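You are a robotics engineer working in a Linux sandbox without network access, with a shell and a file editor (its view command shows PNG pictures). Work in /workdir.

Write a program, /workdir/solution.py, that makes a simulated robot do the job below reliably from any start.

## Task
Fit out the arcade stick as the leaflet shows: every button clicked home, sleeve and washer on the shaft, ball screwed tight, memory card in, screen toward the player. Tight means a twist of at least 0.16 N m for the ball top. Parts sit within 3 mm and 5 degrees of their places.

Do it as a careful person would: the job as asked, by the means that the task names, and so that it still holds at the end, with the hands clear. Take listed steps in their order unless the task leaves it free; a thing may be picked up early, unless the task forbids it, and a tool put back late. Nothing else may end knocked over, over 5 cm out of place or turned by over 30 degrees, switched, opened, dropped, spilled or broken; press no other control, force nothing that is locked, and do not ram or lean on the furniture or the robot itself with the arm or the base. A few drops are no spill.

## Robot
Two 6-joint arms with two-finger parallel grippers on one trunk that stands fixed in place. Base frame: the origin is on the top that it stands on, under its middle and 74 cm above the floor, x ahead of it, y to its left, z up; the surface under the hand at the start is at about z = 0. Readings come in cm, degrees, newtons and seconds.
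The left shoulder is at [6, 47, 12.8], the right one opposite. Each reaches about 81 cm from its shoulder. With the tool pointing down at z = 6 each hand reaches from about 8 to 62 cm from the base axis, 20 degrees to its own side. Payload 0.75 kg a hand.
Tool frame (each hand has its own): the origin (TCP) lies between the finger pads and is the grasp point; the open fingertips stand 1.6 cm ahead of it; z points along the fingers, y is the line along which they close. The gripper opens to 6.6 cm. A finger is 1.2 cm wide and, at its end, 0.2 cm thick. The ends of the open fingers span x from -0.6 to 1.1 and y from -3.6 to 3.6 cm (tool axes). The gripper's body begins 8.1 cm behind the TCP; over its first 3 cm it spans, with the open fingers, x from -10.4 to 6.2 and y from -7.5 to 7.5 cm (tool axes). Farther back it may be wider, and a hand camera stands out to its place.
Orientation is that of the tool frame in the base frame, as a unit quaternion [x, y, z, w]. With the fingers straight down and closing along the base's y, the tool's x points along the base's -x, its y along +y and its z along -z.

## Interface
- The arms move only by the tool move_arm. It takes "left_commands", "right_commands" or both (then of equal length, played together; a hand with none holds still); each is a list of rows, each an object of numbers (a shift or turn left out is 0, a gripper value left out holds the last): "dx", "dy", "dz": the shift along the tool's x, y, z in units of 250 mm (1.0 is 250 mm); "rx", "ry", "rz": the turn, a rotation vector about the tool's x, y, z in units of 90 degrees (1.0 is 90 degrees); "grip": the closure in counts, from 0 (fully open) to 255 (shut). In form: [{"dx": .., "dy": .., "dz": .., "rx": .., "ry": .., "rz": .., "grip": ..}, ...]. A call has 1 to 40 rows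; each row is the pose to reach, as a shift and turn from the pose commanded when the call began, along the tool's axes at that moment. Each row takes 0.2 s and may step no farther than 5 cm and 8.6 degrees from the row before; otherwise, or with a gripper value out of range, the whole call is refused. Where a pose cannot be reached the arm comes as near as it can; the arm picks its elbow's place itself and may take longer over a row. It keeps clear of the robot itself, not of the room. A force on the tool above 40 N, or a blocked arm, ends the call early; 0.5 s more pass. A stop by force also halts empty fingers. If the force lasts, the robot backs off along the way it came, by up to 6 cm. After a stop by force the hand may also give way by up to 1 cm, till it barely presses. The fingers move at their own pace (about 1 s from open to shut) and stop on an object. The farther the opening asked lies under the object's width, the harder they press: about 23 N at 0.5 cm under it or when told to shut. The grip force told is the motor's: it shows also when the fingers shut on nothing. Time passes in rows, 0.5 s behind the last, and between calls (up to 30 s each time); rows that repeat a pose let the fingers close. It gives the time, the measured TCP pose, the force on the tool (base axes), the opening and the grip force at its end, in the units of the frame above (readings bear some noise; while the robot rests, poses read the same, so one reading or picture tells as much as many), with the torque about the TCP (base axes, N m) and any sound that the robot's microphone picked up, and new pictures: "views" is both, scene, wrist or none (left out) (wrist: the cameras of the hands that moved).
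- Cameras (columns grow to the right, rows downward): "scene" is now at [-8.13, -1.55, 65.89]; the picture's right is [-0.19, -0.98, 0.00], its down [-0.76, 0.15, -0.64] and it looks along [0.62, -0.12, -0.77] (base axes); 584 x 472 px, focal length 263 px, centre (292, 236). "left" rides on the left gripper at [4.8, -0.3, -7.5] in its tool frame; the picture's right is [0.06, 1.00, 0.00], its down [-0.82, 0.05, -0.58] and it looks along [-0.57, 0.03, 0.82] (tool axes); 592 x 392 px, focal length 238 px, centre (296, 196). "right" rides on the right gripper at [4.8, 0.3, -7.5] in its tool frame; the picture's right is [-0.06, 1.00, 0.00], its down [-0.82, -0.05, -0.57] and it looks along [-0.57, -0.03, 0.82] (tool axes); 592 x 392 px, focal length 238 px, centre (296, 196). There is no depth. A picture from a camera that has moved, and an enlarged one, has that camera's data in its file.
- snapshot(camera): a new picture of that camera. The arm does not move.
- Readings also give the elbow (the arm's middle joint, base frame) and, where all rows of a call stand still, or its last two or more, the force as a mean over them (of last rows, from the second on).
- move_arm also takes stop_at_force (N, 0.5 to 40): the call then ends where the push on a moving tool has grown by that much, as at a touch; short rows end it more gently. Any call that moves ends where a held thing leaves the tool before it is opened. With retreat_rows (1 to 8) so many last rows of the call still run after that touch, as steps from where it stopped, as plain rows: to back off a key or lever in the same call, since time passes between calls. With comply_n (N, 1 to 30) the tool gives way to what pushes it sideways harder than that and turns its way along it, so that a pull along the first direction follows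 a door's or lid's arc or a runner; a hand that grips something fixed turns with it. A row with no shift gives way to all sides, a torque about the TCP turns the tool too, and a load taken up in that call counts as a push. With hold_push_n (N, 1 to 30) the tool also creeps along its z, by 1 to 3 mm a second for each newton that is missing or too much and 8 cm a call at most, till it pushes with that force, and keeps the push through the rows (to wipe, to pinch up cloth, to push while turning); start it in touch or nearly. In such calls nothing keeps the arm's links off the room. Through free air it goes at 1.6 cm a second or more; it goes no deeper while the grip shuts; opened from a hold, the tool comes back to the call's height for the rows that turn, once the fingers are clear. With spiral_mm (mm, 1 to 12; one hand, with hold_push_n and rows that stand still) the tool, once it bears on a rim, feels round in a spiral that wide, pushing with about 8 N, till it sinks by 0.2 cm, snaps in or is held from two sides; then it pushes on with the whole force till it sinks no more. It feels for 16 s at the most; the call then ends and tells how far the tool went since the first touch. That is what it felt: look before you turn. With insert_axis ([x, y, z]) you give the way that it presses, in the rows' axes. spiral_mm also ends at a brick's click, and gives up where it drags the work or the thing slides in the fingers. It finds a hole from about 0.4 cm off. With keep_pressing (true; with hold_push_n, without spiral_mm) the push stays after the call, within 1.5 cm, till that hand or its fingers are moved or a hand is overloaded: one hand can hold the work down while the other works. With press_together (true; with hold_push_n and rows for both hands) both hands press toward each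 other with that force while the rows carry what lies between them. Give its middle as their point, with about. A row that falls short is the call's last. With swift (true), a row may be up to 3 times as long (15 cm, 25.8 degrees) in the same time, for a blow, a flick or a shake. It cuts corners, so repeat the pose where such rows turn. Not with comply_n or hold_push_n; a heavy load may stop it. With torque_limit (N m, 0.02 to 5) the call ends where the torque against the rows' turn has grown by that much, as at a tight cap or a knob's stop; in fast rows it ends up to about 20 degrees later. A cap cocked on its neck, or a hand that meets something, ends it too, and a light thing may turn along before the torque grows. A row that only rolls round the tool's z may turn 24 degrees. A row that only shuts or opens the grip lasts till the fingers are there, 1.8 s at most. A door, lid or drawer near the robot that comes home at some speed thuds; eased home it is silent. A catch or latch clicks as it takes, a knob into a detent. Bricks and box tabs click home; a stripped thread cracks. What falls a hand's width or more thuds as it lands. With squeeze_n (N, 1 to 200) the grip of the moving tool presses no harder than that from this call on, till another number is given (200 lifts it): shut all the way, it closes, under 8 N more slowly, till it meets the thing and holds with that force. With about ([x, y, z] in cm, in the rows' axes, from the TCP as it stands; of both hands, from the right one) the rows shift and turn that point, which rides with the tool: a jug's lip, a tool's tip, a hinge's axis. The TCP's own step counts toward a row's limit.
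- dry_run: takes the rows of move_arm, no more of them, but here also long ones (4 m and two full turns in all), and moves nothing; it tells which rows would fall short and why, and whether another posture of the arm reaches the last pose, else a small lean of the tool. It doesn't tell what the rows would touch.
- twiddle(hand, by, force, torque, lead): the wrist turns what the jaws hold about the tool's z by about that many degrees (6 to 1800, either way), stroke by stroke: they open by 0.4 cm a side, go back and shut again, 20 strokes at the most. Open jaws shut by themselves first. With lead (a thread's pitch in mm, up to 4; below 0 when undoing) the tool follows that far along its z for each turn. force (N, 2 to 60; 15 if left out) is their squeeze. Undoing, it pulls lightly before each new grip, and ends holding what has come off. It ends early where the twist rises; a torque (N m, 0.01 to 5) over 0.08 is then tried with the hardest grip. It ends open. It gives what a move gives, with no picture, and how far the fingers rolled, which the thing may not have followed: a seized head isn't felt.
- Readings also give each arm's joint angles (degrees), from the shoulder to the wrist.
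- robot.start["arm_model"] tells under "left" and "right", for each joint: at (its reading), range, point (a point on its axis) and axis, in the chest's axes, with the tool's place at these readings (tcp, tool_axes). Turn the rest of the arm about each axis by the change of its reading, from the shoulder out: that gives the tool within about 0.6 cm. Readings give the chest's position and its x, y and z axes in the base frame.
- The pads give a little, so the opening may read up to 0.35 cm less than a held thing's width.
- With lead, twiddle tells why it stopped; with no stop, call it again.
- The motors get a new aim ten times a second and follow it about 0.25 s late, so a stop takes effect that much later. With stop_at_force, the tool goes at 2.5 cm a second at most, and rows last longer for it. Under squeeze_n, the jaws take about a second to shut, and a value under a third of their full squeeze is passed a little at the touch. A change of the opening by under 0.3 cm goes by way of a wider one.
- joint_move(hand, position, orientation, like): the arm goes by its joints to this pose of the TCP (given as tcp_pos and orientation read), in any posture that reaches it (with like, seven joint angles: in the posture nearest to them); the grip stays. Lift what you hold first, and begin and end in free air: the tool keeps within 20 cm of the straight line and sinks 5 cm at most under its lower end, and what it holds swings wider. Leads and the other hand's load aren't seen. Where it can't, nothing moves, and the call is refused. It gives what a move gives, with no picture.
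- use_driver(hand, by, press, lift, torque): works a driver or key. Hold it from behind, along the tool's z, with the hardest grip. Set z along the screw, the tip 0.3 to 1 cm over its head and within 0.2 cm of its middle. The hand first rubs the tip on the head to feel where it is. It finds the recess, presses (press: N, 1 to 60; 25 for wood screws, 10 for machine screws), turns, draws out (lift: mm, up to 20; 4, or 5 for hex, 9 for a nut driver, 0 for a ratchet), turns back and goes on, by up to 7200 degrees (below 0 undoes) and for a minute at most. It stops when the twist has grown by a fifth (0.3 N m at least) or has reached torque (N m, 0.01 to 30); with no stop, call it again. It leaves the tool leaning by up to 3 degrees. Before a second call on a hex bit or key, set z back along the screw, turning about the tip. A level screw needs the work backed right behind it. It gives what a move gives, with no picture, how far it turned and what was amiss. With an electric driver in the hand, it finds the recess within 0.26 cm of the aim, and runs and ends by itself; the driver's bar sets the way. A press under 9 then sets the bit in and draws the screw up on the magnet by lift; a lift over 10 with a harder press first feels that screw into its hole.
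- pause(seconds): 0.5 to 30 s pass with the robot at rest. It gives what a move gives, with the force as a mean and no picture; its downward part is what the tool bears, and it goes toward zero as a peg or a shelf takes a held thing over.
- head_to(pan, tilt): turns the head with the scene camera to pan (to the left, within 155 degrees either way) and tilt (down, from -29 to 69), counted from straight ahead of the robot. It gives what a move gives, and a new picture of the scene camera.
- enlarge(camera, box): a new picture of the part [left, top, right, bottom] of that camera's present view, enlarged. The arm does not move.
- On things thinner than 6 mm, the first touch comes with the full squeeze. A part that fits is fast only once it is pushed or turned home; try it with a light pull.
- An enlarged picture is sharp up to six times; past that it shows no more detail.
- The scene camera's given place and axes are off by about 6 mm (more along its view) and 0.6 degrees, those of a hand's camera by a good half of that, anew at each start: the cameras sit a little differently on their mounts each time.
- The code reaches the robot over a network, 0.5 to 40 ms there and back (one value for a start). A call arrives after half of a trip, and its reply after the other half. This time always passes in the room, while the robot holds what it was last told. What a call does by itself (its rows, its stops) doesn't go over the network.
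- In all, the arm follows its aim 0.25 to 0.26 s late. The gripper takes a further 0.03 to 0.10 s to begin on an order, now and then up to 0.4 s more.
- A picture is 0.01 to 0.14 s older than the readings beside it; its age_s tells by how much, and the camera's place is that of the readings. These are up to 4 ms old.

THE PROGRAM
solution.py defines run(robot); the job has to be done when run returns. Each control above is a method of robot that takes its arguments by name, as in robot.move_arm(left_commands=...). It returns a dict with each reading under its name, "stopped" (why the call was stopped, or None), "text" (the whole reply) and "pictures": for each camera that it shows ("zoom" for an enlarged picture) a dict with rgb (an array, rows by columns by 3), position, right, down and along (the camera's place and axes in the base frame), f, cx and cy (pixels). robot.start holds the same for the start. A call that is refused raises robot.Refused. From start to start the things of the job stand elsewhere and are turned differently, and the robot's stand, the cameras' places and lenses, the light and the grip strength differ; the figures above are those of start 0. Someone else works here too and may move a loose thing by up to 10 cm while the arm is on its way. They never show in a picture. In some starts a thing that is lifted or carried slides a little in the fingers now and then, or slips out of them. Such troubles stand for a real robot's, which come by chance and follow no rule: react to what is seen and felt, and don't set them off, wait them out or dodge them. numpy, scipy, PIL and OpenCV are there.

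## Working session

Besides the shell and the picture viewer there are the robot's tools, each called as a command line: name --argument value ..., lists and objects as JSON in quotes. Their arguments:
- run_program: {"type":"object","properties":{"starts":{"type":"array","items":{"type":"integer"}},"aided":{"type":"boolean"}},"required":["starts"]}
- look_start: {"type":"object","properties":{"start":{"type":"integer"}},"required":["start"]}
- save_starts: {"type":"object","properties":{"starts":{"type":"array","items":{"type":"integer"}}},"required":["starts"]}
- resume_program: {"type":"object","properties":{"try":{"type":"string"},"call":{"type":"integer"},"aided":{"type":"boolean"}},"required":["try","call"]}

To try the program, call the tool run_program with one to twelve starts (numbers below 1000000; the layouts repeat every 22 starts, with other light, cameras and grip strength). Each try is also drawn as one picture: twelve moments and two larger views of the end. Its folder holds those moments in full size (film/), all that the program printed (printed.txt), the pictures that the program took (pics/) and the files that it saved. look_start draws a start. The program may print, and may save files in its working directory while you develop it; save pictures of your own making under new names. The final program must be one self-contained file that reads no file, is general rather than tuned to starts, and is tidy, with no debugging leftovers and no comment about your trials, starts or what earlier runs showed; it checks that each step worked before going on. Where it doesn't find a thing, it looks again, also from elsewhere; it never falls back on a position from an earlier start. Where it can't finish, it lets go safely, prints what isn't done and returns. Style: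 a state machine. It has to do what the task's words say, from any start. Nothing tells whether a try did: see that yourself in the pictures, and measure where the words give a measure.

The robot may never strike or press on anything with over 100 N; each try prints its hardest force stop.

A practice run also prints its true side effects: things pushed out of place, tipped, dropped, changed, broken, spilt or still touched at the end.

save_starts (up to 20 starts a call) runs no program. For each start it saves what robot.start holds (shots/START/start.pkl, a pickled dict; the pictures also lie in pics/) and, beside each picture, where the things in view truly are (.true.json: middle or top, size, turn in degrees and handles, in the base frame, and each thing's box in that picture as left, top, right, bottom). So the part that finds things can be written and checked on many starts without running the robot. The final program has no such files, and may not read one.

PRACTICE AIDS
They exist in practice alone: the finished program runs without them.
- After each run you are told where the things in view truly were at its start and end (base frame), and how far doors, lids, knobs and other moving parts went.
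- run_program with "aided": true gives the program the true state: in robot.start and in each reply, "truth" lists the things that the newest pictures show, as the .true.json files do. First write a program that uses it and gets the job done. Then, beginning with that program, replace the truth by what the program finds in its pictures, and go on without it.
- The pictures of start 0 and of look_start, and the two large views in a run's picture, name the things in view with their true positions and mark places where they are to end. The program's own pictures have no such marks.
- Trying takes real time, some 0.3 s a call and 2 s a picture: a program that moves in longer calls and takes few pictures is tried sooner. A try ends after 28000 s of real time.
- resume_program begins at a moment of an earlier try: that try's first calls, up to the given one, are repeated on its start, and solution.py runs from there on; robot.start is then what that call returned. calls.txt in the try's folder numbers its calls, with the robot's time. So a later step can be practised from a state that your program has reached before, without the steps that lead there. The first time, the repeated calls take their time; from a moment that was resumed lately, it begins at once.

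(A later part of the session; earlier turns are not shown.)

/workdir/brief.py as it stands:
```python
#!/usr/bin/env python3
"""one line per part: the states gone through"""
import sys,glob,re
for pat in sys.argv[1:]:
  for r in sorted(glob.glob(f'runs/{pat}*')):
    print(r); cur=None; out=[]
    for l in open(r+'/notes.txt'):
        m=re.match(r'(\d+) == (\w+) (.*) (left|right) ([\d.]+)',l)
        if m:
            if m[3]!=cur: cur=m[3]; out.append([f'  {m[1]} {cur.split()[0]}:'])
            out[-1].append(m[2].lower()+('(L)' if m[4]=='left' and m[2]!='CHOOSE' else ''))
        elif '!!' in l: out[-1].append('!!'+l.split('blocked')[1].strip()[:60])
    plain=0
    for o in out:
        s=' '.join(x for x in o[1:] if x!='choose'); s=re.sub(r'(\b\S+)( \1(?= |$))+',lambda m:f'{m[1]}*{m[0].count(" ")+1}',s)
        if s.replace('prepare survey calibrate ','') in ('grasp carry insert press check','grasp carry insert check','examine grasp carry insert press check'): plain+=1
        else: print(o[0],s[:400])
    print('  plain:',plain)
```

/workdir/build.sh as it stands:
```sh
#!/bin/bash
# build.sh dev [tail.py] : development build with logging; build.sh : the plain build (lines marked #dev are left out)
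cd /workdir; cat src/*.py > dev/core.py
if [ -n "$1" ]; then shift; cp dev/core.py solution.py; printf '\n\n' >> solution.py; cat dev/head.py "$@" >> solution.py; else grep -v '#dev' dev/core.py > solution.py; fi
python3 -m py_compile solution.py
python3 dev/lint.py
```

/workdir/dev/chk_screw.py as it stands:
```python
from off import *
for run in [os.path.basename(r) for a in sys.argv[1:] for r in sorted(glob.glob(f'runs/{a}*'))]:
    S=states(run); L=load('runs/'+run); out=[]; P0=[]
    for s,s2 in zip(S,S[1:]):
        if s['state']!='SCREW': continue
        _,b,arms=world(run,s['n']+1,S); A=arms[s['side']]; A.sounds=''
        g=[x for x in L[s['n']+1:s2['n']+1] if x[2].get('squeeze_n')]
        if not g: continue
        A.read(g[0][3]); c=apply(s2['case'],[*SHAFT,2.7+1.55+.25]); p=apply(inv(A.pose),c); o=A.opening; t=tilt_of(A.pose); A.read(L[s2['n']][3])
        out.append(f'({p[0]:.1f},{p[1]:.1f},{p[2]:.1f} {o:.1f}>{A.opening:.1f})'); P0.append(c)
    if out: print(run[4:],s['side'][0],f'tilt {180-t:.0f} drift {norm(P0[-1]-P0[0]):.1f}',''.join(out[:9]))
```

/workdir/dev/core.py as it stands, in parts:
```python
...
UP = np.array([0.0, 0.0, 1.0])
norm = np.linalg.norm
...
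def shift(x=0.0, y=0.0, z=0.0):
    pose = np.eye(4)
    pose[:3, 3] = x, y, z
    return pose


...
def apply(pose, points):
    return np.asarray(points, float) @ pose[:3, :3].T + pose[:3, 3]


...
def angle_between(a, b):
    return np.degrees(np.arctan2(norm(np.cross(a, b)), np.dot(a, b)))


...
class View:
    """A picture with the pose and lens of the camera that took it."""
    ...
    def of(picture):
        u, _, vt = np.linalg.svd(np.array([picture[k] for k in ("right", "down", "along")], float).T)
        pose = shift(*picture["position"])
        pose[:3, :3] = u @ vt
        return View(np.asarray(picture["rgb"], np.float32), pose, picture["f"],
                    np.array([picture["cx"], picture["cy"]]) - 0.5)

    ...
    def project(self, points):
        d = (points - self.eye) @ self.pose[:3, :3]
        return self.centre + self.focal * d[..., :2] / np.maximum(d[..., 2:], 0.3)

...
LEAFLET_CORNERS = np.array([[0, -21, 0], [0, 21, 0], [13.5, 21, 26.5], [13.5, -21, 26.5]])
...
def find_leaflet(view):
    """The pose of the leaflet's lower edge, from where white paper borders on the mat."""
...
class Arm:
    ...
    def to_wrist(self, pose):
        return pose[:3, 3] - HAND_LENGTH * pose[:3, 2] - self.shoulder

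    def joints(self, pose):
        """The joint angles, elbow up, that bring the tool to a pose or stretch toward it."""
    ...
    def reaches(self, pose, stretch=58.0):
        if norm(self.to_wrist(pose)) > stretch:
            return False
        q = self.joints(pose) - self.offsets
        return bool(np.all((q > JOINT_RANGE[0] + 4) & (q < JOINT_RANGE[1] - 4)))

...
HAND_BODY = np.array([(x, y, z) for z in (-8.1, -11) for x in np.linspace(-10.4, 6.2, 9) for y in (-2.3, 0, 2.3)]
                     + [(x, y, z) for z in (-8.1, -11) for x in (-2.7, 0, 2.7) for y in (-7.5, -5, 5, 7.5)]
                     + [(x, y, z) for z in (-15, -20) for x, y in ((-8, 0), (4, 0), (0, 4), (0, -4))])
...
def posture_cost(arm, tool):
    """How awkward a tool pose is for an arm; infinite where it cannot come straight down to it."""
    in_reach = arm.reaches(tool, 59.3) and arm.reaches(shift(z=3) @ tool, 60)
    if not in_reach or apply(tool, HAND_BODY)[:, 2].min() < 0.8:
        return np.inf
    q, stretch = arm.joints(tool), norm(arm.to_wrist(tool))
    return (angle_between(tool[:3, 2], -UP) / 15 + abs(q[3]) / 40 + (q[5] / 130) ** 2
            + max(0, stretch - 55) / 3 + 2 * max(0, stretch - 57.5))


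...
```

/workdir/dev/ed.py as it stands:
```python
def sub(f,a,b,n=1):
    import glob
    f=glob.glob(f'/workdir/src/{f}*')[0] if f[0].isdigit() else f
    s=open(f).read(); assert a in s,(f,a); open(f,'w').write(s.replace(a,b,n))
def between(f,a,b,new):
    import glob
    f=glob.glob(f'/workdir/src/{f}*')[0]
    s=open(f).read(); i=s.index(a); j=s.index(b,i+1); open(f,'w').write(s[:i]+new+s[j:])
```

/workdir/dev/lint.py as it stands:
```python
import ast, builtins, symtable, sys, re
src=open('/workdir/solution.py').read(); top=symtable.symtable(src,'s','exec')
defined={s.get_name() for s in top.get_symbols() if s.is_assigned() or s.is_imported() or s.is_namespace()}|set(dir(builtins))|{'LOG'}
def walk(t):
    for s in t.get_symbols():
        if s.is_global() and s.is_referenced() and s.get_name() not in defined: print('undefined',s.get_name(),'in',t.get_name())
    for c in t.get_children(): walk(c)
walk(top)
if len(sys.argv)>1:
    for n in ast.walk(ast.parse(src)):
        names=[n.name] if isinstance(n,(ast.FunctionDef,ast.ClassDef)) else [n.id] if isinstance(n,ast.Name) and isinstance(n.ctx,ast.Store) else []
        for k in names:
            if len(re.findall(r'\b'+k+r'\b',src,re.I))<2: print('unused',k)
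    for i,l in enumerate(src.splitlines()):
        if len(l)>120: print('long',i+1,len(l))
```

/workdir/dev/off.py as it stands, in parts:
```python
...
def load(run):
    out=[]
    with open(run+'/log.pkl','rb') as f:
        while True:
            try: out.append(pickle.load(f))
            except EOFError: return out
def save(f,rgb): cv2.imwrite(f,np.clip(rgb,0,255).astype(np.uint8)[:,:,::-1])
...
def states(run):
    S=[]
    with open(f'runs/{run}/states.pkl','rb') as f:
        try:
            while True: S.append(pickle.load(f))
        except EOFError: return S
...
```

```bash
cd /workdir && cat > /tmp/e.py <<'E'
from ed import *
sub('50','''    in_reach = arm.reaches(tool, 59.3) and arm.reaches(shift(z=3) @ tool, 60)
    if not in_reach or apply(tool, HAND_BODY)[:, 2].min() < 0.8:
        return np.inf
    q, stretch = arm.joints(tool), norm(arm.to_wrist(tool))
    return (angle_between(tool[:3, 2], -UP) / 15 + abs(q[3]) / 40 + (q[5] / 130) ** 2
            + max(0, stretch - 55) / 3 + 2 * max(0, stretch - 57.5))
''','''    body = apply(tool, HAND_BODY)
    if not (arm.reaches(tool, 59.3) and arm.reaches(shift(z=3) @ tool, 60)) or body[:, 2].min() < 0.8:
        return np.inf
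    q, stretch = arm.joints(tool), norm(arm.to_wrist(tool))
    from_shoulder = norm(body[:, :2] - arm.shoulder[:2], axis=1).min()
    return (angle_between(tool[:3, 2], -UP) / 15 + abs(q[3]) / 40 + (q[5] / 130) ** 2
            + max(0, stretch - 55) / 3 + 2 * max(0, stretch - 57.5) + 2 * max(0, 11 - from_shoulder))
''')
E
./py /tmp/e.py; ./build.sh dev
```

```text
(no output)
```

run_program --starts '[33,34,35,36,37,38,39,40,41,42,43]'

```text
start 33: the program ran to its end; ended at 772 s after 570 calls; force stops 0; side effects: none; picture: runs/055_start33/film.png
truly, at the start (base frame, cm): arcade stick case middle [35.1, -19.6, 4.5], turned -84.0 degrees; shaft sleeve middle [17.8, 7.4, 1.3], turned 144.0 degrees; dust washer middle [32.6, 1.5, 1.9], turned -90.0 degrees; memory card middle [32.4, 11.0, 3.3], turned 167.0 degrees; large red button middle [20.2, -55.8, 1.5], turned 106.0 degrees; large yellow button middle [8.9, -27.1, 1.5], turned -148.0 degrees; large green button middle [20.3, -34.8, 1.5], turned 119.0 degrees; large blue button middle [50.5, -24.3, 1.5], turned 153.0 degrees; large white button middle [27.2, -40.2, 1.5], turned -152.0 degrees; large purple button middle [44.5, -48.5, 1.5], turned -86.0 degrees; small orange button middle [43.3, -39.0, 1.5], turned -59.0 degrees; small pink button middle [28.3, -49.4, 1.5], turned 23.0 degrees; ball top middle [20.5, 1.7, 1.6], turned -116.0 degrees; leaflet middle [64.2, 48.0, 13.3], turned -90.0 degrees; new fan middle [28.3, 30.5, 2.8], turned -90.0 degrees; red scrap tray middle [41.3, 29.0, 1.3], turned -90.0 degrees
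truly, at the end (base frame, cm): arcade stick case middle [34.4, -20.3, 4.5], turned -81.0 degrees; shaft sleeve middle [31.8, -11.8, 6.6], turned 86.0 degrees; dust washer middle [31.8, -11.9, 5.4], turned -118.0 degrees; memory card middle [40.2, -17.1, 5.0], turned -81.0 degrees; large red button middle [30.0, -21.8, 4.6], turned -122.0 degrees; large yellow button middle [31.9, -25.4, 4.6], turned -171.0 degrees; large green button middle [32.5, -29.1, 4.6], turned 118.0 degrees; large blue button middle [34.1, -21.9, 4.6], turned -161.0 degrees; large white button middle [36.0, -25.4, 4.6], turned -114.0 degrees; large purple button middle [36.6, -29.2, 4.6], turned -60.0 degrees; small orange button middle [41.6, -26.0, 4.6], turned -1.0 degrees; small pink button middle [42.3, -29.7, 4.6], turned 85.0 degrees; ball top middle [31.8, -11.8, 9.7], turned -165.0 degrees; new fan middle [28.3, 30.5, 2.8], turned -90.0 degrees; fan holder middle [28.3, 30.5, 0.9], turned -90.0 degrees; memory module middle [25.0, -67.5, 2.4], turned 0.0 degrees
The arcade stick is fitted out.

start 34: the program ran to its end; ended at 844 s after 586 calls; force stops 0; side effects: none; picture: runs/055_start34/film.png
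truly, at the start (base frame, cm): arcade stick case middle [28.5, -15.8, 4.5], turned -91.0 degrees; shaft sleeve middle [19.5, 7.0, 1.3], turned 131.0 degrees; dust washer middle [32.1, 9.7, 1.9], turned -89.0 degrees; memory card middle [43.0, 17.1, 3.3], turned 75.0 degrees; large red button middle [30.5, -37.3, 1.5], turned 40.0 degrees; large yellow button middle [19.2, -39.5, 1.5], turned 121.0 degrees; large green button middle [28.4, -47.3, 1.5], turned -158.0 degrees; large blue button middle [14.0, -3.9, 1.5], turned 126.0 degrees; large white button middle [40.8, -34.9, 1.5], turned 177.0 degrees; large purple button middle [49.6, -47.9, 1.5], turned -143.0 degrees; small orange button middle [14.9, -32.7, 1.5], turned 168.0 degrees; small pink button middle [16.0, -15.2, 1.5], turned 136.0 degrees; ball top middle [41.3, -18.4, 1.6], turned 78.0 degrees; leaflet middle [59.2, 53.0, 13.3], turned -90.0 degrees; red scrap tray middle [36.3, 34.0, 1.3], turned -90.0 degrees; new fan middle [23.3, 35.5, 2.8], turned -90.0 degrees
truly, at the end (base frame, cm): arcade stick case middle [28.5, -15.8, 4.5], turned -91.0 degrees; shaft sleeve middle [27.4, -7.0, 6.6], turned 82.0 degrees; dust washer middle [27.4, -7.0, 5.4], turned -89.0 degrees; memory card middle [34.8, -13.6, 5.0], turned -91.0 degrees; large red button middle [23.9, -16.6, 4.6], turned 71.0 degrees; large yellow button middle [25.2, -20.4, 4.6], turned 143.0 degrees; large green button middle [25.1, -24.2, 4.6], turned -121.0 degrees; large blue button middle [27.9, -17.3, 4.6], turned 130.0 degrees; large white button middle [29.2, -21.1, 4.6], turned -154.0 degrees; large purple button middle [29.1, -24.9, 4.6], turned -102.0 degrees; small orange button middle [34.7, -22.7, 4.6], turned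 152.0 degrees; small pink button middle [34.6, -26.5, 4.6], turned 175.0 degrees; ball top middle [27.4, -7.0, 9.7], turned -117.0 degrees; new fan middle [23.3, 35.5, 2.8], turned -90.0 degrees; red scrap tray middle [36.3, 34.0, 1.3], turned -90.0 degrees; fan holder middle [23.3, 35.5, 0.9], turned -90.0 degrees
The arcade stick is fitted out.

start 35: the program ran to its end; ended at 884 s after 594 calls; force stops 0; side effects: none; picture: runs/055_start35/film.png
truly, at the start (base frame, cm): arcade stick case middle [33.5, -13.1, 4.5], turned -88.0 degrees; shaft sleeve middle [48.7, -2.9, 1.3], turned -64.0 degrees; dust washer middle [38.5, 7.2, 1.9], turned -95.0 degrees; memory card middle [40.6, 18.9, 3.3], turned 64.0 degrees; large red button middle [30.9, -39.3, 1.5], turned -25.0 degrees; large yellow button middle [50.3, -25.1, 1.5], turned 140.0 degrees; large green button middle [46.6, -8.9, 1.5], turned 118.0 degrees; large blue button middle [13.6, -22.3, 1.5], turned -79.0 degrees; large white button middle [22.9, -33.0, 1.5], turned 66.0 degrees; large purple button middle [31.2, -49.6, 1.5], turned 112.0 degrees; small orange button middle [42.6, -34.3, 1.5], turned -75.0 degrees; small pink button middle [34.2, -32.1, 1.5], turned 50.0 degrees; ball top middle [49.4, 7.4, 1.6], turned 24.0 degrees; peg holder middle [38.5, 7.2, 1.2], turned -95.0 degrees; red scrap tray middle [41.3, 34.0, 1.3], turned -90.0 degrees; new fan middle [28.3, 35.5, 2.8], turned -90.0 degrees
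truly, at the end (base frame, cm): arcade stick case middle [33.4, -13.1, 4.5], turned -88.0 degrees; shaft sleeve middle [31.9, -4.4, 6.6], turned -95.0 degrees; dust washer middle [31.9, -4.4, 5.4], turned -103.0 degrees; memory card middle [39.5, -10.8, 5.0], turned -88.0 degrees; large red button middle [28.8, -14.1, 4.6], turned 10.0 degrees; large yellow button middle [30.2, -17.9, 4.6], turned 125.0 degrees; large green button middle [30.4, -21.6, 4.6], turned -180.0 degrees; large blue button middle [32.8, -14.7, 4.6], turned -100.0 degrees; large white button middle [34.3, -18.4, 4.6], turned 62.0 degrees; large purple button middle [34.4, -22.2, 4.6], turned 149.0 degrees; small orange button middle [39.8, -19.8, 4.6], turned -77.0 degrees; small pink button middle [39.9, -23.5, 4.6], turned 44.0 degrees; ball top middle [31.9, -4.4, 9.7], turned 56.0 degrees; new fan middle [28.3, 35.5, 2.8], turned -90.0 degrees; fan holder middle [28.3, 35.5, 0.9], turned -90.0 degrees; memory module middle [25.0, -62.5, 2.4], turned 0.0 degrees
The arcade stick is fitted out.

start 36: the program ran to its end; ended at 724 s after 546 calls; force stops 0; side effects: none; picture: runs/055_start36/film.png
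truly, at the start (base frame, cm): arcade stick case middle [33.3, -14.0, 4.5], turned -90.0 degrees; shaft sleeve middle [15.4, -12.7, 1.3], turned -146.0 degrees; dust washer middle [35.5, 6.8, 1.9], turned -94.0 degrees; memory card middle [32.6, 15.8, 3.3], turned -114.0 degrees; large red button middle [30.2, -47.8, 1.5], turned -31.0 degrees; large yellow button middle [32.3, -34.0, 1.5], turned 31.0 degrees; large green button middle [37.8, -41.2, 1.5], turned 159.0 degrees; large blue button middle [51.0, -17.2, 1.5], turned -169.0 degrees; large white button middle [45.9, -5.6, 1.5], turned -27.0 degrees; large purple button middle [8.3, -31.6, 1.5], turned -72.0 degrees; small orange button middle [44.7, -37.8, 1.5], turned -106.0 degrees; small pink button middle [51.0, -40.8, 1.5], turned 124.0 degrees; ball top middle [18.0, 6.4, 1.6], turned -116.0 degrees; red scrap tray middle [41.3, 34.0, 1.3], turned -90.0 degrees; new fan middle [28.3, 35.5, 2.8], turned -90.0 degrees; fan holder middle [28.3, 35.5, 0.9], turned -90.0 degrees
truly, at the end (base frame, cm): arcade stick case middle [33.1, -14.1, 4.5], turned -89.0 degrees; shaft sleeve middle [31.8, -5.4, 6.6], turned 160.0 degrees; dust washer middle [31.9, -5.4, 5.4], turned -135.0 degrees; memory card middle [39.3, -11.9, 5.0], turned -89.0 degrees; large red button middle [28.5, -15.0, 4.6], turned 12.0 degrees; large yellow button middle [29.9, -18.7, 4.6], turned 58.0 degrees; large green button middle [29.9, -22.5, 4.6], turned -157.0 degrees; large blue button middle [32.5, -15.6, 4.6], turned 178.0 degrees; large white button middle [33.9, -19.4, 4.6], turned 13.0 degrees; large purple button middle [33.9, -23.2, 4.6], turned -119.0 degrees; small orange button middle [39.4, -20.8, 4.6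], turned -77.0 degrees; small pink button middle [39.4, -24.6, 4.6], turned 148.0 degrees; ball top middle [31.8, -5.3, 9.7], turned -26.0 degrees; new fan middle [28.3, 35.5, 2.8], turned -90.0 degrees; fan holder middle [28.3, 35.5, 0.9], turned -90.0 degrees; memory module middle [25.0, -62.6, 2.4], turned 0.0 degrees
The arcade stick is fitted out.

start 37: the program ran to its end; ended at 725 s after 528 calls; force stops 0; side effects: none; picture: runs/055_start37/film.png
truly, at the start (base frame, cm): arcade stick case middle [33.6, -11.9, 4.5], turned -90.0 degrees; shaft sleeve middle [46.3, 11.9, 1.3], turned -10.0 degrees; dust washer middle [33.2, 6.7, 1.9], turned -87.0 degrees; memory card middle [19.6, 4.1, 3.3], turned 98.0 degrees; large red button middle [8.4, -21.8, 1.5], turned 180.0 degrees; large yellow button middle [34.6, -48.9, 1.5], turned -102.0 degrees; large green button middle [33.6, -30.1, 1.5], turned -11.0 degrees; large blue button middle [50.2, -13.4, 1.5], turned 99.0 degrees; large white button middle [35.6, -43.1, 1.5], turned -167.0 degrees; large purple button middle [49.8, -35.6, 1.5], turned 21.0 degrees; small orange button middle [27.9, -39.0, 1.5], turned 127.0 degrees; small pink button middle [50.0, -6.9, 1.5], turned -16.0 degrees; ball top middle [20.4, -11.4, 1.6], turned -161.0 degrees; red scrap tray middle [41.3, 34.0, 1.3], turned -90.0 degrees; new fan middle [28.3, 35.5, 2.8], turned -90.0 degrees; fan holder middle [28.3, 35.5, 0.9], turned -90.0 degrees
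truly, at the end (base frame, cm): arcade stick case middle [33.6, -12.0, 4.5], turned -90.0 degrees; shaft sleeve middle [32.3, -3.2, 6.6], turned -34.0 degrees; dust washer middle [32.3, -3.2, 5.4], turned -75.0 degrees; memory card middle [39.8, -9.7, 5.0], turned -90.0 degrees; large red button middle [29.0, -12.8, 4.6], turned 151.0 degrees; large yellow button middle [30.3, -16.6, 4.6], turned -46.0 degrees; large green button middle [30.3, -20.4, 4.6], turned -51.0 degrees; large blue button middle [33.0, -13.5, 4.6], turned 122.0 degrees; large white button middle [34.3, -17.3, 4.6], turned -146.0 degrees; large purple button middle [34.3, -21.1, 4.6], turned 11.0 degrees; small orange button middle [39.8, -18.7, 4.6], turned 147.0 degrees; small pink button middle [39.8, -22.5, 4.6], turned -10.0 degrees; ball top middle [32.3, -3.2, 9.7], turned -9.0 degrees; new fan middle [28.3, 35.5, 2.8], turned -90.0 degrees; fan holder middle [28.3, 35.5, 0.9], turned -90.0 degrees; memory module middle [25.0, -62.5, 2.4], turned 0.0 degrees
The arcade stick is fitted out.

start 38: the program ran to its end; ended at 899 s after 635 calls; force stops 0; side effects: none; picture: runs/055_start38/film.png
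truly, at the start (base frame, cm): arcade stick case middle [30.2, -15.4, 4.5], turned -95.0 degrees; shaft sleeve middle [15.2, 5.0, 1.3], turned -97.0 degrees; dust washer middle [29.1, 4.6, 1.9], turned -84.0 degrees; memory card middle [33.7, 12.4, 3.3], turned -173.0 degrees; large red button middle [43.7, -24.4, 1.5], turned 166.0 degrees; large yellow button middle [16.4, -13.0, 1.5], turned 153.0 degrees; large green button middle [14.5, -27.3, 1.5], turned -122.0 degrees; large blue button middle [48.2, -39.7, 1.5], turned 12.0 degrees; large white button middle [14.6, -35.4, 1.5], turned 44.0 degrees; large purple button middle [44.9, -15.0, 1.5], turned -167.0 degrees; small orange button middle [35.1, -40.5, 1.5], turned -85.0 degrees; small pink button middle [43.9, -45.9, 1.5], turned 151.0 degrees; ball top middle [45.9, 7.0, 1.6], turned -166.0 degrees; peg holder middle [29.1, 4.6, 1.2], turned -84.0 degrees; leaflet middle [59.2, -14.0, 13.3], turned -90.0 degrees; new fan middle [23.3, 35.5, 2.8], turned -90.0 degrees
truly, at the end (base frame, cm): arcade stick case middle [29.9, -15.6, 4.5], turned -93.0 degrees; shaft sleeve middle [29.2, -6.8, 6.6], turned -166.0 degrees; dust washer middle [29.2, -6.8, 5.4], turned -127.0 degrees; memory card middle [36.2, -13.8, 5.0], turned -93.0 degrees; large red button middle [25.2, -16.2, 4.6], turned -90.0 degrees; large yellow button middle [26.3, -20.0, 4.6], turned 121.0 degrees; large green button middle [26.1, -23.8, 4.6], turned -150.0 degrees; large blue button middle [29.2, -17.1, 4.6], turned 68.0 degrees; large white button middle [30.3, -21.0, 4.6], turned 52.0 degrees; large purple button middle [30.0, -24.8, 4.6], turned 168.0 degrees; small orange button middle [35.7, -22.8, 4.6], turned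 -59.0 degrees; small pink button middle [35.4, -26.6, 4.6], turned -173.0 degrees; ball top middle [29.2, -6.8, 9.7], turned 180.0 degrees; new fan middle [23.3, 35.5, 2.8], turned -90.0 degrees; fan holder middle [23.3, 35.5, 0.9], turned -90.0 degrees; red scrap tray middle [36.3, 34.0, 1.3], turned -90.0 degrees
The arcade stick is fitted out.

start 39: the program ran to its end; ended at 768 s after 547 calls; force stops 0; side effects: none; picture: runs/055_start39/film.png
truly, at the start (base frame, cm): arcade stick case middle [22.3, -19.6, 4.5], turned -115.0 degrees; shaft sleeve middle [45.5, -17.7, 1.3], turned 167.0 degrees; dust washer middle [25.5, 2.4, 1.9], turned -89.0 degrees; memory card middle [23.9, 10.4, 3.3], turned 49.0 degrees; large red button middle [33.2, -43.3, 1.5], turned 33.0 degrees; large yellow button middle [41.4, -39.9, 1.5], turned -161.0 degrees; large green button middle [46.7, -29.5, 1.5], turned 38.0 degrees; large blue button middle [48.7, -39.6, 1.5], turned 146.0 degrees; large white button middle [40.5, 0.5, 1.5], turned -139.0 degrees; large purple button middle [44.3, -47.9, 1.5], turned 152.0 degrees; small orange button middle [49.6, -22.7, 1.5], turned 145.0 degrees; small pink button middle [40.7, -16.4, 1.5], turned 64.0 degrees; ball top middle [35.8, 11.3, 1.6], turned 94.0 degrees; leaflet middle [64.2, 48.0, 13.3], turned -90.0 degrees; new fan middle [28.3, 30.5, 2.8], turned -90.0 degrees; red scrap tray middle [41.3, 29.0, 1.3], turned -90.0 degrees
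truly, at the end (base frame, cm): arcade stick case middle [22.4, -19.5, 4.5], turned -115.0 degrees; shaft sleeve middle [25.0, -11.1, 6.6], turned 110.0 degrees; dust washer middle [25.0, -11.1, 5.4], turned -174.0 degrees; memory card middle [28.9, -20.1, 5.0], turned -115.0 degrees; large red button middle [17.9, -18.3, 4.6], turned 118.0 degrees; large yellow button middle [17.5, -22.3, 4.6], turned -149.0 degrees; large green button middle [15.9, -25.8, 4.6], turned 20.0 degrees; large blue button middle [21.2, -20.6, 4.6], turned 171.0 degrees; large white button middle [20.8, -24.6, 4.6], turned -148.0 degrees; large purple button middle [19.2, -28.1, 4.6], turned -163.0 degrees; small orange button middle [25.2, -28.3, 4.6], turned 139.0 degrees; small pink button middle [23.6, -31.8, 4.6], turned 61.0 degrees; ball top middle [25.0, -11.0, 9.7], turned -169.0 degrees; new fan middle [28.3, 30.5, 2.8], turned -90.0 degrees; fan holder middle [28.3, 30.5, 0.9], turned -90.0 degrees; memory module middle [25.0, -67.5, 2.4], turned 0.0 degrees
The arcade stick is fitted out.

start 40: the program ran to its end; ended at 872 s after 586 calls; force stops 0; side effects: none; picture: runs/055_start40/film.png
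truly, at the start (base frame, cm): arcade stick case middle [28.3, -14.0, 4.5], turned -90.0 degrees; shaft sleeve middle [19.6, 14.6, 1.3], turned -37.0 degrees; dust washer middle [27.2, 5.7, 1.9], turned -87.0 degrees; memory card middle [32.5, 12.4, 3.3], turned 153.0 degrees; large red button middle [11.5, -19.4, 1.5], turned 138.0 degrees; large yellow button middle [43.3, -7.4, 1.5], turned 96.0 degrees; large green button middle [27.0, -42.6, 1.5], turned -80.0 degrees; large blue button middle [16.8, -34.4, 1.5], turned 68.0 degrees; large white button middle [39.5, -33.9, 1.5], turned -167.0 degrees; large purple button middle [42.8, -20.6, 1.5], turned 129.0 degrees; small orange button middle [31.2, -31.3, 1.5], turned -98.0 degrees; small pink button middle [41.8, -26.9, 1.5], turned -93.0 degrees; ball top middle [12.2, 7.2, 1.6], turned 132.0 degrees; peg holder middle [27.2, 5.7, 1.2], turned -87.0 degrees; leaflet middle [59.4, -10.0, 13.3], turned -88.0 degrees; red scrap tray middle [36.3, 34.0, 1.3], turned -90.0 degrees
truly, at the end (base frame, cm): arcade stick case middle [28.2, -14.1, 4.5], turned -90.0 degrees; shaft sleeve middle [27.0, -5.3, 6.6], turned -97.0 degrees; dust washer middle [27.0, -5.3, 5.4], turned 152.0 degrees; memory card middle [34.4, -11.8, 5.0], turned -90.0 degrees; large red button middle [23.6, -14.9, 4.6], turned 117.0 degrees; large yellow button middle [24.9, -18.7, 4.6], turned 100.0 degrees; large green button middle [25.0, -22.5, 4.6], turned -56.0 degrees; large blue button middle [27.6, -15.6, 4.6], turned 89.0 degrees; large white button middle [28.9, -19.4, 4.6], turned -123.0 degrees; large purple button middle [29.0, -23.2, 4.6], turned 131.0 degrees; small orange button middle [34.5, -20.8, 4.6], turned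 -140.0 degrees; small pink button middle [34.5, -24.6, 4.6], turned -78.0 degrees; ball top middle [26.9, -5.3, 9.7], turned -152.0 degrees; new fan middle [23.3, 35.5, 2.8], turned -90.0 degrees; fan holder middle [23.3, 35.5, 0.9], turned -90.0 degrees; red scrap tray middle [36.3, 34.0, 1.3], turned -90.0 degrees
The arcade stick is fitted out.

start 41: the program ran to its end; ended at 686 s after 509 calls; force stops 0; side effects: none; picture: runs/055_start41/film.png
truly, at the start (base frame, cm): arcade stick case middle [29.1, -15.8, 4.5], turned -90.0 degrees; shaft sleeve middle [5.4, -11.3, 1.3], turned -9.0 degrees; dust washer middle [32.2, 9.6, 1.9], turned -98.0 degrees; memory card middle [14.0, 2.0, 3.3], turned 5.0 degrees; large red button middle [11.1, -16.1, 1.5], turned -117.0 degrees; large yellow button middle [43.4, -20.7, 1.5], turned -30.0 degrees; large green button middle [23.5, -37.7, 1.5], turned -122.0 degrees; large blue button middle [42.3, -49.8, 1.5], turned 122.0 degrees; large white button middle [31.9, -36.2, 1.5], turned 77.0 degrees; large purple button middle [33.1, -42.2, 1.5], turned 171.0 degrees; small orange button middle [16.2, -34.7, 1.5], turned 92.0 degrees; small pink button middle [43.0, -26.7, 1.5], turned -5.0 degrees; ball top middle [45.7, -6.1, 1.6], turned 32.0 degrees; leaflet middle [59.1, 53.0, 13.3], turned -90.0 degrees; red scrap tray middle [36.3, 34.0, 1.3], turned -90.0 degrees; new fan middle [23.3, 35.5, 2.8], turned -90.0 degrees
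truly, at the end (base frame, cm): arcade stick case middle [29.0, -15.8, 4.5], turned -90.0 degrees; shaft sleeve middle [27.8, -7.0, 6.6], turned -47.0 degrees; dust washer middle [27.8, -6.9, 5.4], turned -145.0 degrees; memory card middle [35.3, -13.5, 5.0], turned -90.0 degrees; large red button middle [24.4, -16.6, 4.6], turned -74.0 degrees; large yellow button middle [25.7, -20.4, 4.6], turned -34.0 degrees; large green button middle [25.8, -24.2, 4.6], turned -117.0 degrees; large blue button middle [28.4, -17.3, 4.6], turned -164.0 degrees; large white button middle [29.7, -21.1, 4.6], turned 101.0 degrees; large purple button middle [29.8, -24.9, 4.6], turned -148.0 degrees; small orange button middle [35.3, -22.6, 4.6], turned 79.0 degrees; small pink button middle [35.3, -26.4, 4.6], turned 11.0 degrees; ball top middle [27.8, -7.0, 9.7], turned 156.0 degrees; new fan middle [23.3, 35.5, 2.8], turned -90.0 degrees; fan holder middle [23.3, 35.5, 0.9], turned -90.0 degrees; red scrap tray middle [36.3, 34.0, 1.3], turned -90.0 degrees
The arcade stick is fitted out.

start 42: the program ran to its end; ended at 789 s after 564 calls; force stops 0; side effects: none; picture: runs/055_start42/film.png
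truly, at the start (base frame, cm): arcade stick case middle [26.1, -14.2, 4.5], turned 83.0 degrees; shaft sleeve middle [30.9, 15.7, 1.3], turned -23.0 degrees; dust washer middle [37.6, 6.2, 1.9], turned -86.0 degrees; memory card middle [36.6, 16.6, 3.3], turned 129.0 degrees; large red button middle [24.1, -41.3, 1.5], turned 101.0 degrees; large yellow button middle [34.3, -33.7, 1.5], turned -125.0 degrees; large green button middle [31.5, -40.1, 1.5], turned 50.0 degrees; large blue button middle [42.7, -49.8, 1.5], turned -114.0 degrees; large white button middle [50.3, -43.7, 1.5], turned 130.0 degrees; large purple button middle [40.0, -35.1, 1.5], turned 2.0 degrees; small orange button middle [41.4, -7.7, 1.5], turned 88.0 degrees; small pink button middle [28.3, -47.5, 1.5], turned 112.0 degrees; ball top middle [47.3, -8.7, 1.6], turned 122.0 degrees; new fan middle [28.3, 35.5, 2.8], turned -90.0 degrees; red scrap tray middle [41.3, 34.0, 1.3], turned -90.0 degrees; fan holder middle [28.3, 35.5, 0.9], turned -90.0 degrees
truly, at the end (base frame, cm): arcade stick case middle [26.1, -14.2, 4.5], turned 83.0 degrees; shaft sleeve middle [26.2, -23.1, 6.6], turned -44.0 degrees; dust washer middle [26.3, -23.1, 5.4], turned -91.0 degrees; memory card middle [19.7, -15.7, 5.0], turned 83.0 degrees; large red button middle [30.8, -14.0, 4.6], turned -160.0 degrees; large yellow button middle [29.9, -10.0, 4.6], turned -78.0 degrees; large green button middle [30.4, -6.3, 4.6], turned -1.0 degrees; large blue button middle [26.9, -12.8, 4.6], turned -59.0 degrees; large white button middle [26.0, -8.9, 4.6], turned 163.0 degrees; large purple button middle [26.5, -5.1, 4.6], turned -17.0 degrees; small orange button middle [20.7, -6.7, 4.6], turned 73.0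 degrees; small pink button middle [21.2, -3.0, 4.6], turned 134.0 degrees; ball top middle [26.2, -23.1, 9.7], turned 177.0 degrees; new fan middle [28.3, 35.5, 2.8], turned -90.0 degrees; fan holder middle [28.3, 35.5, 0.9], turned -90.0 degrees; memory module middle [25.0, -62.6, 2.4], turned 0.0 degrees
The arcade stick is fitted out.

start 43: the program ran to its end; ended at 803 s after 565 calls; force stops 0; side effects: none; picture: runs/055_start43/film.png
truly, at the start (base frame, cm): arcade stick case middle [30.0, -15.7, 4.5], turned -94.0 degrees; shaft sleeve middle [14.9, -5.8, 1.3], turned 140.0 degrees; dust washer middle [28.8, 5.8, 1.9], turned -78.0 degrees; memory card middle [46.5, 10.8, 3.3], turned -108.0 degrees; large red button middle [11.7, -19.5, 1.5], turned 76.0 degrees; large yellow button middle [38.9, -33.8, 1.5], turned -7.0 degrees; large green button middle [22.0, -37.1, 1.5], turned 170.0 degrees; large blue button middle [8.9, -3.9, 1.5], turned -98.0 degrees; large white button middle [42.2, -47.6, 1.5], turned -169.0 degrees; large purple button middle [11.5, -35.0, 1.5], turned 47.0 degrees; small orange button middle [19.8, -45.1, 1.5], turned -170.0 degrees; small pink button middle [32.1, -43.9, 1.5], turned 13.0 degrees; ball top middle [16.6, 1.1, 1.6], turned -4.0 degrees; leaflet middle [59.1, 53.0, 13.3], turned -90.0 degrees; red scrap tray middle [36.3, 34.0, 1.3], turned -90.0 degrees; new fan middle [23.3, 35.5, 2.8], turned -90.0 degrees
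truly, at the end (base frame, cm): arcade stick case middle [30.0, -15.7, 4.5], turned -94.0 degrees; shaft sleeve middle [29.4, -6.8, 6.6], turned 81.0 degrees; dust washer middle [29.4, -6.9, 5.4], turned -145.0 degrees; memory card middle [36.4, -13.9, 5.0], turned -94.0 degrees; large red button middle [25.4, -16.2, 4.6], turned 44.0 degrees; large yellow button middle [26.4, -20.0, 4.6], turned 75.0 degrees; large green button middle [26.2, -23.8, 4.6], turned -179.0 degrees; large blue button middle [29.3, -17.1, 4.6], turned -16.0 degrees; large white button middle [30.4, -21.0, 4.6], turned -105.0 degrees; large purple button middle [30.1, -24.8, 4.6], turned 30.0 degrees; small orange button middle [35.8, -22.9, 4.6], turned -136.0 degrees; small pink button middle [35.5, -26.7, 4.6], turned 53.0 degrees; ball top middle [29.4, -6.8, 9.7], turned 83.0 degrees; new fan middle [23.3, 35.5, 2.8], turned -90.0 degrees; fan holder middle [23.3, 35.5, 0.9], turned -90.0 degrees; red scrap tray middle [36.3, 34.0, 1.3], turned -90.0 degrees
The arcade stick is fitted out.
```

```bash
cd /workdir && ./brief.py 055 | cut -c1-260; for r in runs/055*; do ./py dev/chk_screw.py ${r#runs/} | tail -1 | cut -c1-200; done
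```

```text
runs/055_start33
  82 blue: grasp*2 carry insert press check
  396 ball: examine grasp carry insert thread screw*3 tighten screw*4 tighten check finish
  plain: 10
runs/055_start34
  302 memory: examine calibrate(L) grasp(L) put_down(L) examine(L) grasp carry insert press check
  411 washer: grasp(L) carry(L) insert(L) check(L)
  443 ball: examine(L) grasp carry insert thread screw*7 tighten check finish
  plain: 9
runs/055_start35
  241 orange: grasp survey grasp carry insert press check
  283 memory: examine calibrate(L) examine(L) grasp(L) put_down(L) examine(L) grasp carry insert press check
  386 washer: grasp(L) carry(L) insert(L) check(L)
  416 ball: examine(L) grasp(L) put_down(L) examine(L) grasp carry insert thread screw*7 tighten check finish
  plain: 8
runs/055_start36
  383 ball: examine grasp carry insert thread screw*7 tighten check finish
  plain: 11
runs/055_start37
  326 sleeve: calibrate(L) grasp(L) carry(L) insert(L) check(L)
  364 washer: grasp(L) carry(L) insert(L) check(L)
  389 ball: examine(L) grasp carry insert thread screw*7 tighten check finish
  plain: 9
runs/055_start38
  279 memory: examine calibrate(L) grasp(L) put_down(L) examine(L) grasp carry insert press check
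  415 ball: examine grasp(L) put_down(L) examine(L) grasp carry insert thread screw*6 tighten screw*2 tighten check finish
  plain: 10
runs/055_start39
  369 ball: examine grasp put_down examine grasp carry insert thread screw*7 tighten check finish
  plain: 11
runs/055_start40
  281 memory: examine grasp carry insert carry insert carry insert press check
  435 ball: examine grasp carry insert thread screw*7 tighten check finish
  plain: 10
runs/055_start41
  314 sleeve: grasp*2 carry insert check
  366 ball: examine grasp carry insert thread screw*7 tighten check finish
  plain: 10
runs/055_start42
  190 red: grasp survey grasp carry insert press check
  300 memory: examine calibrate(L) grasp(L) carry(L) insert(L) press(L) check(L)
  424 ball: examine grasp carry insert thread screw*7 tighten check finish
  plain: 9
runs/055_start43
  291 memory: examine calibrate(L) grasp(L) put_down(L) examine(L) grasp carry insert press check
  423 ball: examine grasp carry insert thread screw*7 tighten check finish
  plain: 10
start33 r tilt 1 drift 1.3 (0.1,0.1,1.1 3.6>3.4)(0.1,0.0,1.0 3.6>3.4)(0.0,0.0,0.7 3.6>3.4)(0.0,0.0,0.7 3.6>3.3)(-0.0,0.0,0.7 3.6>3.4)(-0.0,0.1,0.5 3.4>3.4)(-0.0,0.1,0.4 3.4>3.4)
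start34 r tilt 0 drift 0.0 (0.1,0.1,1.0 3.4>3.4)(-0.1,0.1,1.1 3.5>3.4)(-0.0,0.1,0.8 3.4>3.4)(-0.1,0.1,0.8 3.4>3.4)(-0.1,0.1,0.9 3.4>3.4)(-0.1,0.1,0.6 3.4>3.4)(-0.1,0.1,0.6 3.4>3.4)
start35 r tilt 1 drift 0.1 (-0.1,-0.0,1.0 3.4>3.4)(-0.0,-0.0,0.8 3.4>3.4)(-0.1,-0.0,0.9 3.4>3.4)(-0.1,-0.0,0.7 3.4>3.4)(-0.1,-0.0,0.7 3.4>3.4)(-0.1,-0.1,0.7 3.5>3.4)(-0.2,-0.0,0.3 3.4>3.4)
start36 r tilt 1 drift 0.3 (-0.1,-0.1,0.9 3.6>3.4)(0.0,-0.1,0.8 3.5>3.4)(-0.1,-0.2,0.7 3.4>3.3)(-0.1,-0.1,0.8 3.6>3.4)(-0.1,-0.2,0.6 3.5>3.4)(-0.0,-0.1,0.5 3.6>3.4)(-0.0,-0.2,0.5 3.5>3.4)
start37 r tilt 1 drift 0.1 (0.0,0.0,0.9 3.6>3.4)(-0.1,0.1,1.0 3.5>3.4)(0.1,0.1,0.7 3.5>3.4)(0.1,0.1,0.8 3.4>3.4)(0.0,0.0,0.8 3.5>3.4)(-0.1,0.1,0.5 3.5>3.4)(0.1,0.1,0.5 3.4>3.4)
start38 r tilt 1 drift 0.4 (-0.0,0.0,1.0 3.6>3.4)(-0.1,0.1,1.1 3.4>3.4)(0.1,0.1,0.8 3.4>3.4)(-0.2,0.1,0.8 3.4>3.4)(0.0,0.1,0.7 3.5>3.4)(0.1,0.1,0.7 3.5>3.4)(0.0,0.1,0.6 3.6>3.4)(-0.0,0.1,0.4 3.4>3.4)
start39 r tilt 1 drift 0.0 (0.0,-0.1,1.0 3.5>3.4)(-0.0,-0.1,1.0 3.5>3.4)(-0.0,-0.1,0.8 3.4>3.4)(-0.0,-0.1,0.8 3.4>3.3)(-0.0,-0.1,0.8 3.4>3.4)(-0.0,-0.1,0.8 3.5>3.4)(0.0,-0.0,0.5 3.5>3.4)
start40 r tilt 1 drift 0.1 (0.2,0.2,0.9 3.4>3.4)(0.1,0.1,1.2 3.5>3.4)(0.1,0.1,0.8 3.5>3.4)(0.1,0.1,0.8 3.5>3.4)(-0.0,0.1,0.9 3.6>3.4)(0.1,0.1,0.3 3.3>3.3)(0.0,0.1,0.4 3.5>3.4)
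start41 r tilt 0 drift 0.0 (0.0,-0.1,0.8 3.4>3.4)(-0.2,-0.1,0.9 3.5>3.4)(-0.1,-0.1,1.0 3.4>3.4)(-0.0,-0.0,0.8 3.6>3.4)(-0.1,-0.1,0.8 3.5>3.4)(-0.1,-0.1,0.5 3.5>3.3)(-0.3,-0.1,0.6 3.4>3.4)
start42 r tilt 1 drift 0.0 (-0.0,-0.0,1.1 3.7>3.4)(0.0,-0.0,1.0 3.4>3.4)(0.0,-0.0,1.0 3.4>3.4)(0.1,-0.0,1.0 3.6>3.4)(-0.0,-0.1,0.6 3.5>3.4)(0.0,0.0,0.6 3.5>3.4)(0.1,-0.0,0.6 3.4>3.3)
start43 r tilt 1 drift 0.0 (-0.1,-0.0,1.0 3.5>3.3)(0.0,-0.1,1.0 3.4>3.4)(-0.1,-0.0,1.0 3.4>3.4)(0.0,-0.1,0.6 3.4>3.4)(-0.0,-0.1,0.7 3.5>3.4)(-0.0,-0.0,0.7 3.5>3.4)(0.1,-0.0,0.7 3.5>3.4)
```

View /workdir/runs/055_start42/film.png

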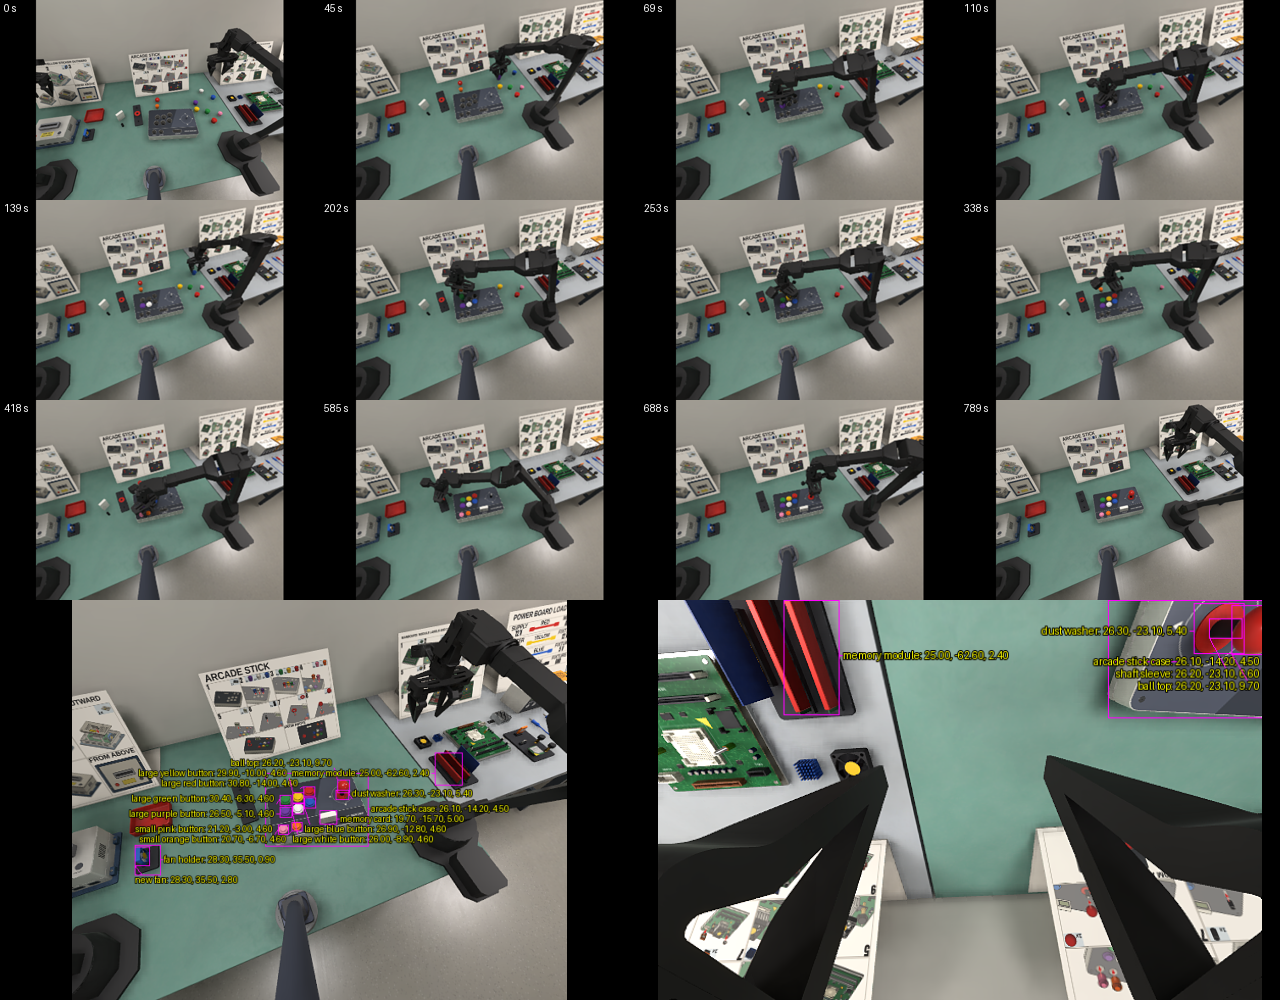

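```bash
cd /workdir && ls runs/055_start42 runs/055_start42/film; ls runs/055_start42/pics | head -14; python3 -c "
from PIL import Image; import glob
print([Image.open(f).size for f in sorted(glob.glob('runs/055_start42/film/*.png'))])
print([Image.open(f).size for f in sorted(glob.glob('runs/055_start42/pics/*.png'))[:8]])"; grep -n "LEAFLET" src/*.py | head; df -h /workdir | tail -1
```

```text
runs/055_start42:
calls.txt
film
film.png
log.pkl
my
notes.txt
pics
printed.txt
solution.py
states.pkl

runs/055_start42/film:
00_0s.png
01_45s.png
02_69s.png
03_110s.png
04_139s.png
05_202s.png
06_253s.png
07_338s.png
08_418s.png
09_585s.png
10_688s.png
11_789s.png
000_left.json
000_left.png
000_right.json
000_right.png
000_scene.json
000_scene.png
003_scene.json
003_scene.png
004_zoom.json
004_zoom.png
005_zoom.json
005_zoom.png
006_zoom.json
006_zoom.png
[(640, 400), (640, 400), (640, 400), (640, 400), (640, 400), (640, 400), (640, 400), (640, 400), (640, 400), (640, 400), (640, 400), (640, 400)]
[(592, 392), (592, 392), (584, 472), (584, 472), (584, 472), (584, 472), (584, 472), (584, 472)]
src/30_parts.py:77:LEAFLET_CORNERS = np.array([[0, -21, 0], [0, 21, 0], [13.5, 21, 26.5], [13.5, -21, 26.5]])
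src/30_parts.py:409:    a, b, c, d = LEAFLET_CORNERS
src/30_parts.py:469:            leaflet = silhouette(view, [apply(self.leaflet, LEAFLET_CORNERS)], 2 * grow)
src/50_plan.py:50:    a, _, _, d = LEAFLET_CORNERS
/dev/vda        252G   14G   68G  17% /
```

```bash
cd /workdir && cat dev/off.py | head -40; cat > /tmp/lf.py <<'E'
from off import *
import cv2
from PIL import Image
tiles=[]
for run in ['runs/044_start88']+sorted(glob.glob('runs/055*')):
    S=states(run[5:])
    pic=json.load(open(run+'/pics/000_scene.json')); pic['rgb']=np.array(Image.open(run+'/pics/000_scene.png').convert('RGB'))
    if run.endswith('88'): print(pic.keys())
    v=View.of(pic); L=find_leaflet(v)
    px=v.project(apply(L,LEAFLET_CORNERS)).astype('f4')
    W,H=480,330
    M=cv2.getPerspectiveTransform(px,np.float32([[W,H],[0,H],[0,0],[W,0]]))
    tiles.append(cv2.warpPerspective(pic['rgb'],M,(W,H),flags=cv2.INTER_CUBIC))
Image.fromarray(np.vstack([np.hstack(tiles[i:i+3]) for i in range(0,12,3)])).save('/tmp/m0.png')
E
rm -f /tmp/m?.png; sed -i '1a import json' /tmp/lf.py; ./py /tmp/lf.py
```

```text
"""offline helpers"""
import sys, json, pickle, glob, os, time
sys.path.insert(0,'/workdir/dev')
from core import *
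import core
np.set_printoptions(suppress=True,precision=2,linewidth=220)
def pic(f):
    p=json.load(open(f[:-4]+'.json')); p['rgb']=cv2.imread(f)[:,:,::-1].copy(); return p
def load(run):
    out=[]
    with open(run+'/log.pkl','rb') as f:
        while True:
            try: out.append(pickle.load(f))
            except EOFError: return out
def save(f,rgb): cv2.imwrite(f,np.clip(rgb,0,255).astype(np.uint8)[:,:,::-1])
def tile(ims,cols):
    h=max(i.shape[0] for i in ims);w=max(i.shape[1] for i in ims); M=np.zeros((-(-len(ims)//cols)*h,cols*w,3),np.float32)
    for k,i in enumerate(ims): M[k//cols*h:k//cols*h+i.shape[0],k%cols*w:k%cols*w+i.shape[1]]=i
    return M
def truths(run):
    T={}
    for n,_,_,r in load(run):
        for t in r.get('truth',[]):
            k=t['name'].replace('large ','').replace('small ','').replace(' button','').replace('shaft ','').replace('dust ','').replace('memory card','card').replace(' top','').replace('arcade stick ','')
            if k=='leaflet' and abs(t['centre'][1])>35: continue
            T.setdefault(k,t)
    return T
core.note=print
def draw(v,part,pose,im=None,col=(255,255,0)):
    im=v.rgb.copy() if im is None else im
    for q in v.project(outline(v,part,pose)[0]): cv2.circle(im,tuple(np.round(q).astype(int)),1,col,-1)
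    return im
PARTS={p.name:p for p in STEPS}
def heldview(run,n):
    mount,hold,op,name=pickle.load(open(f'{run}/my/{n:04d}.pkl','rb')); v=View.of(pic(f'{run}/my/{n:04d}_zoom.png')); v.pose=mount
    return v,PARTS[name],hold,op
def heldim(run,n):
    v,part,hold,op=heldview(run,n); im=draw(v,part,hold)
    for q in v.project(finger_edges(op)[0][::3]): cv2.circle(im,tuple(np.round(q).astype(int)),1,(0,255,255),-1)
    return im
dict_keys(['position', 'right', 'down', 'along', 'f', 'cx', 'cy', 'age_s', 'rgb'])
```

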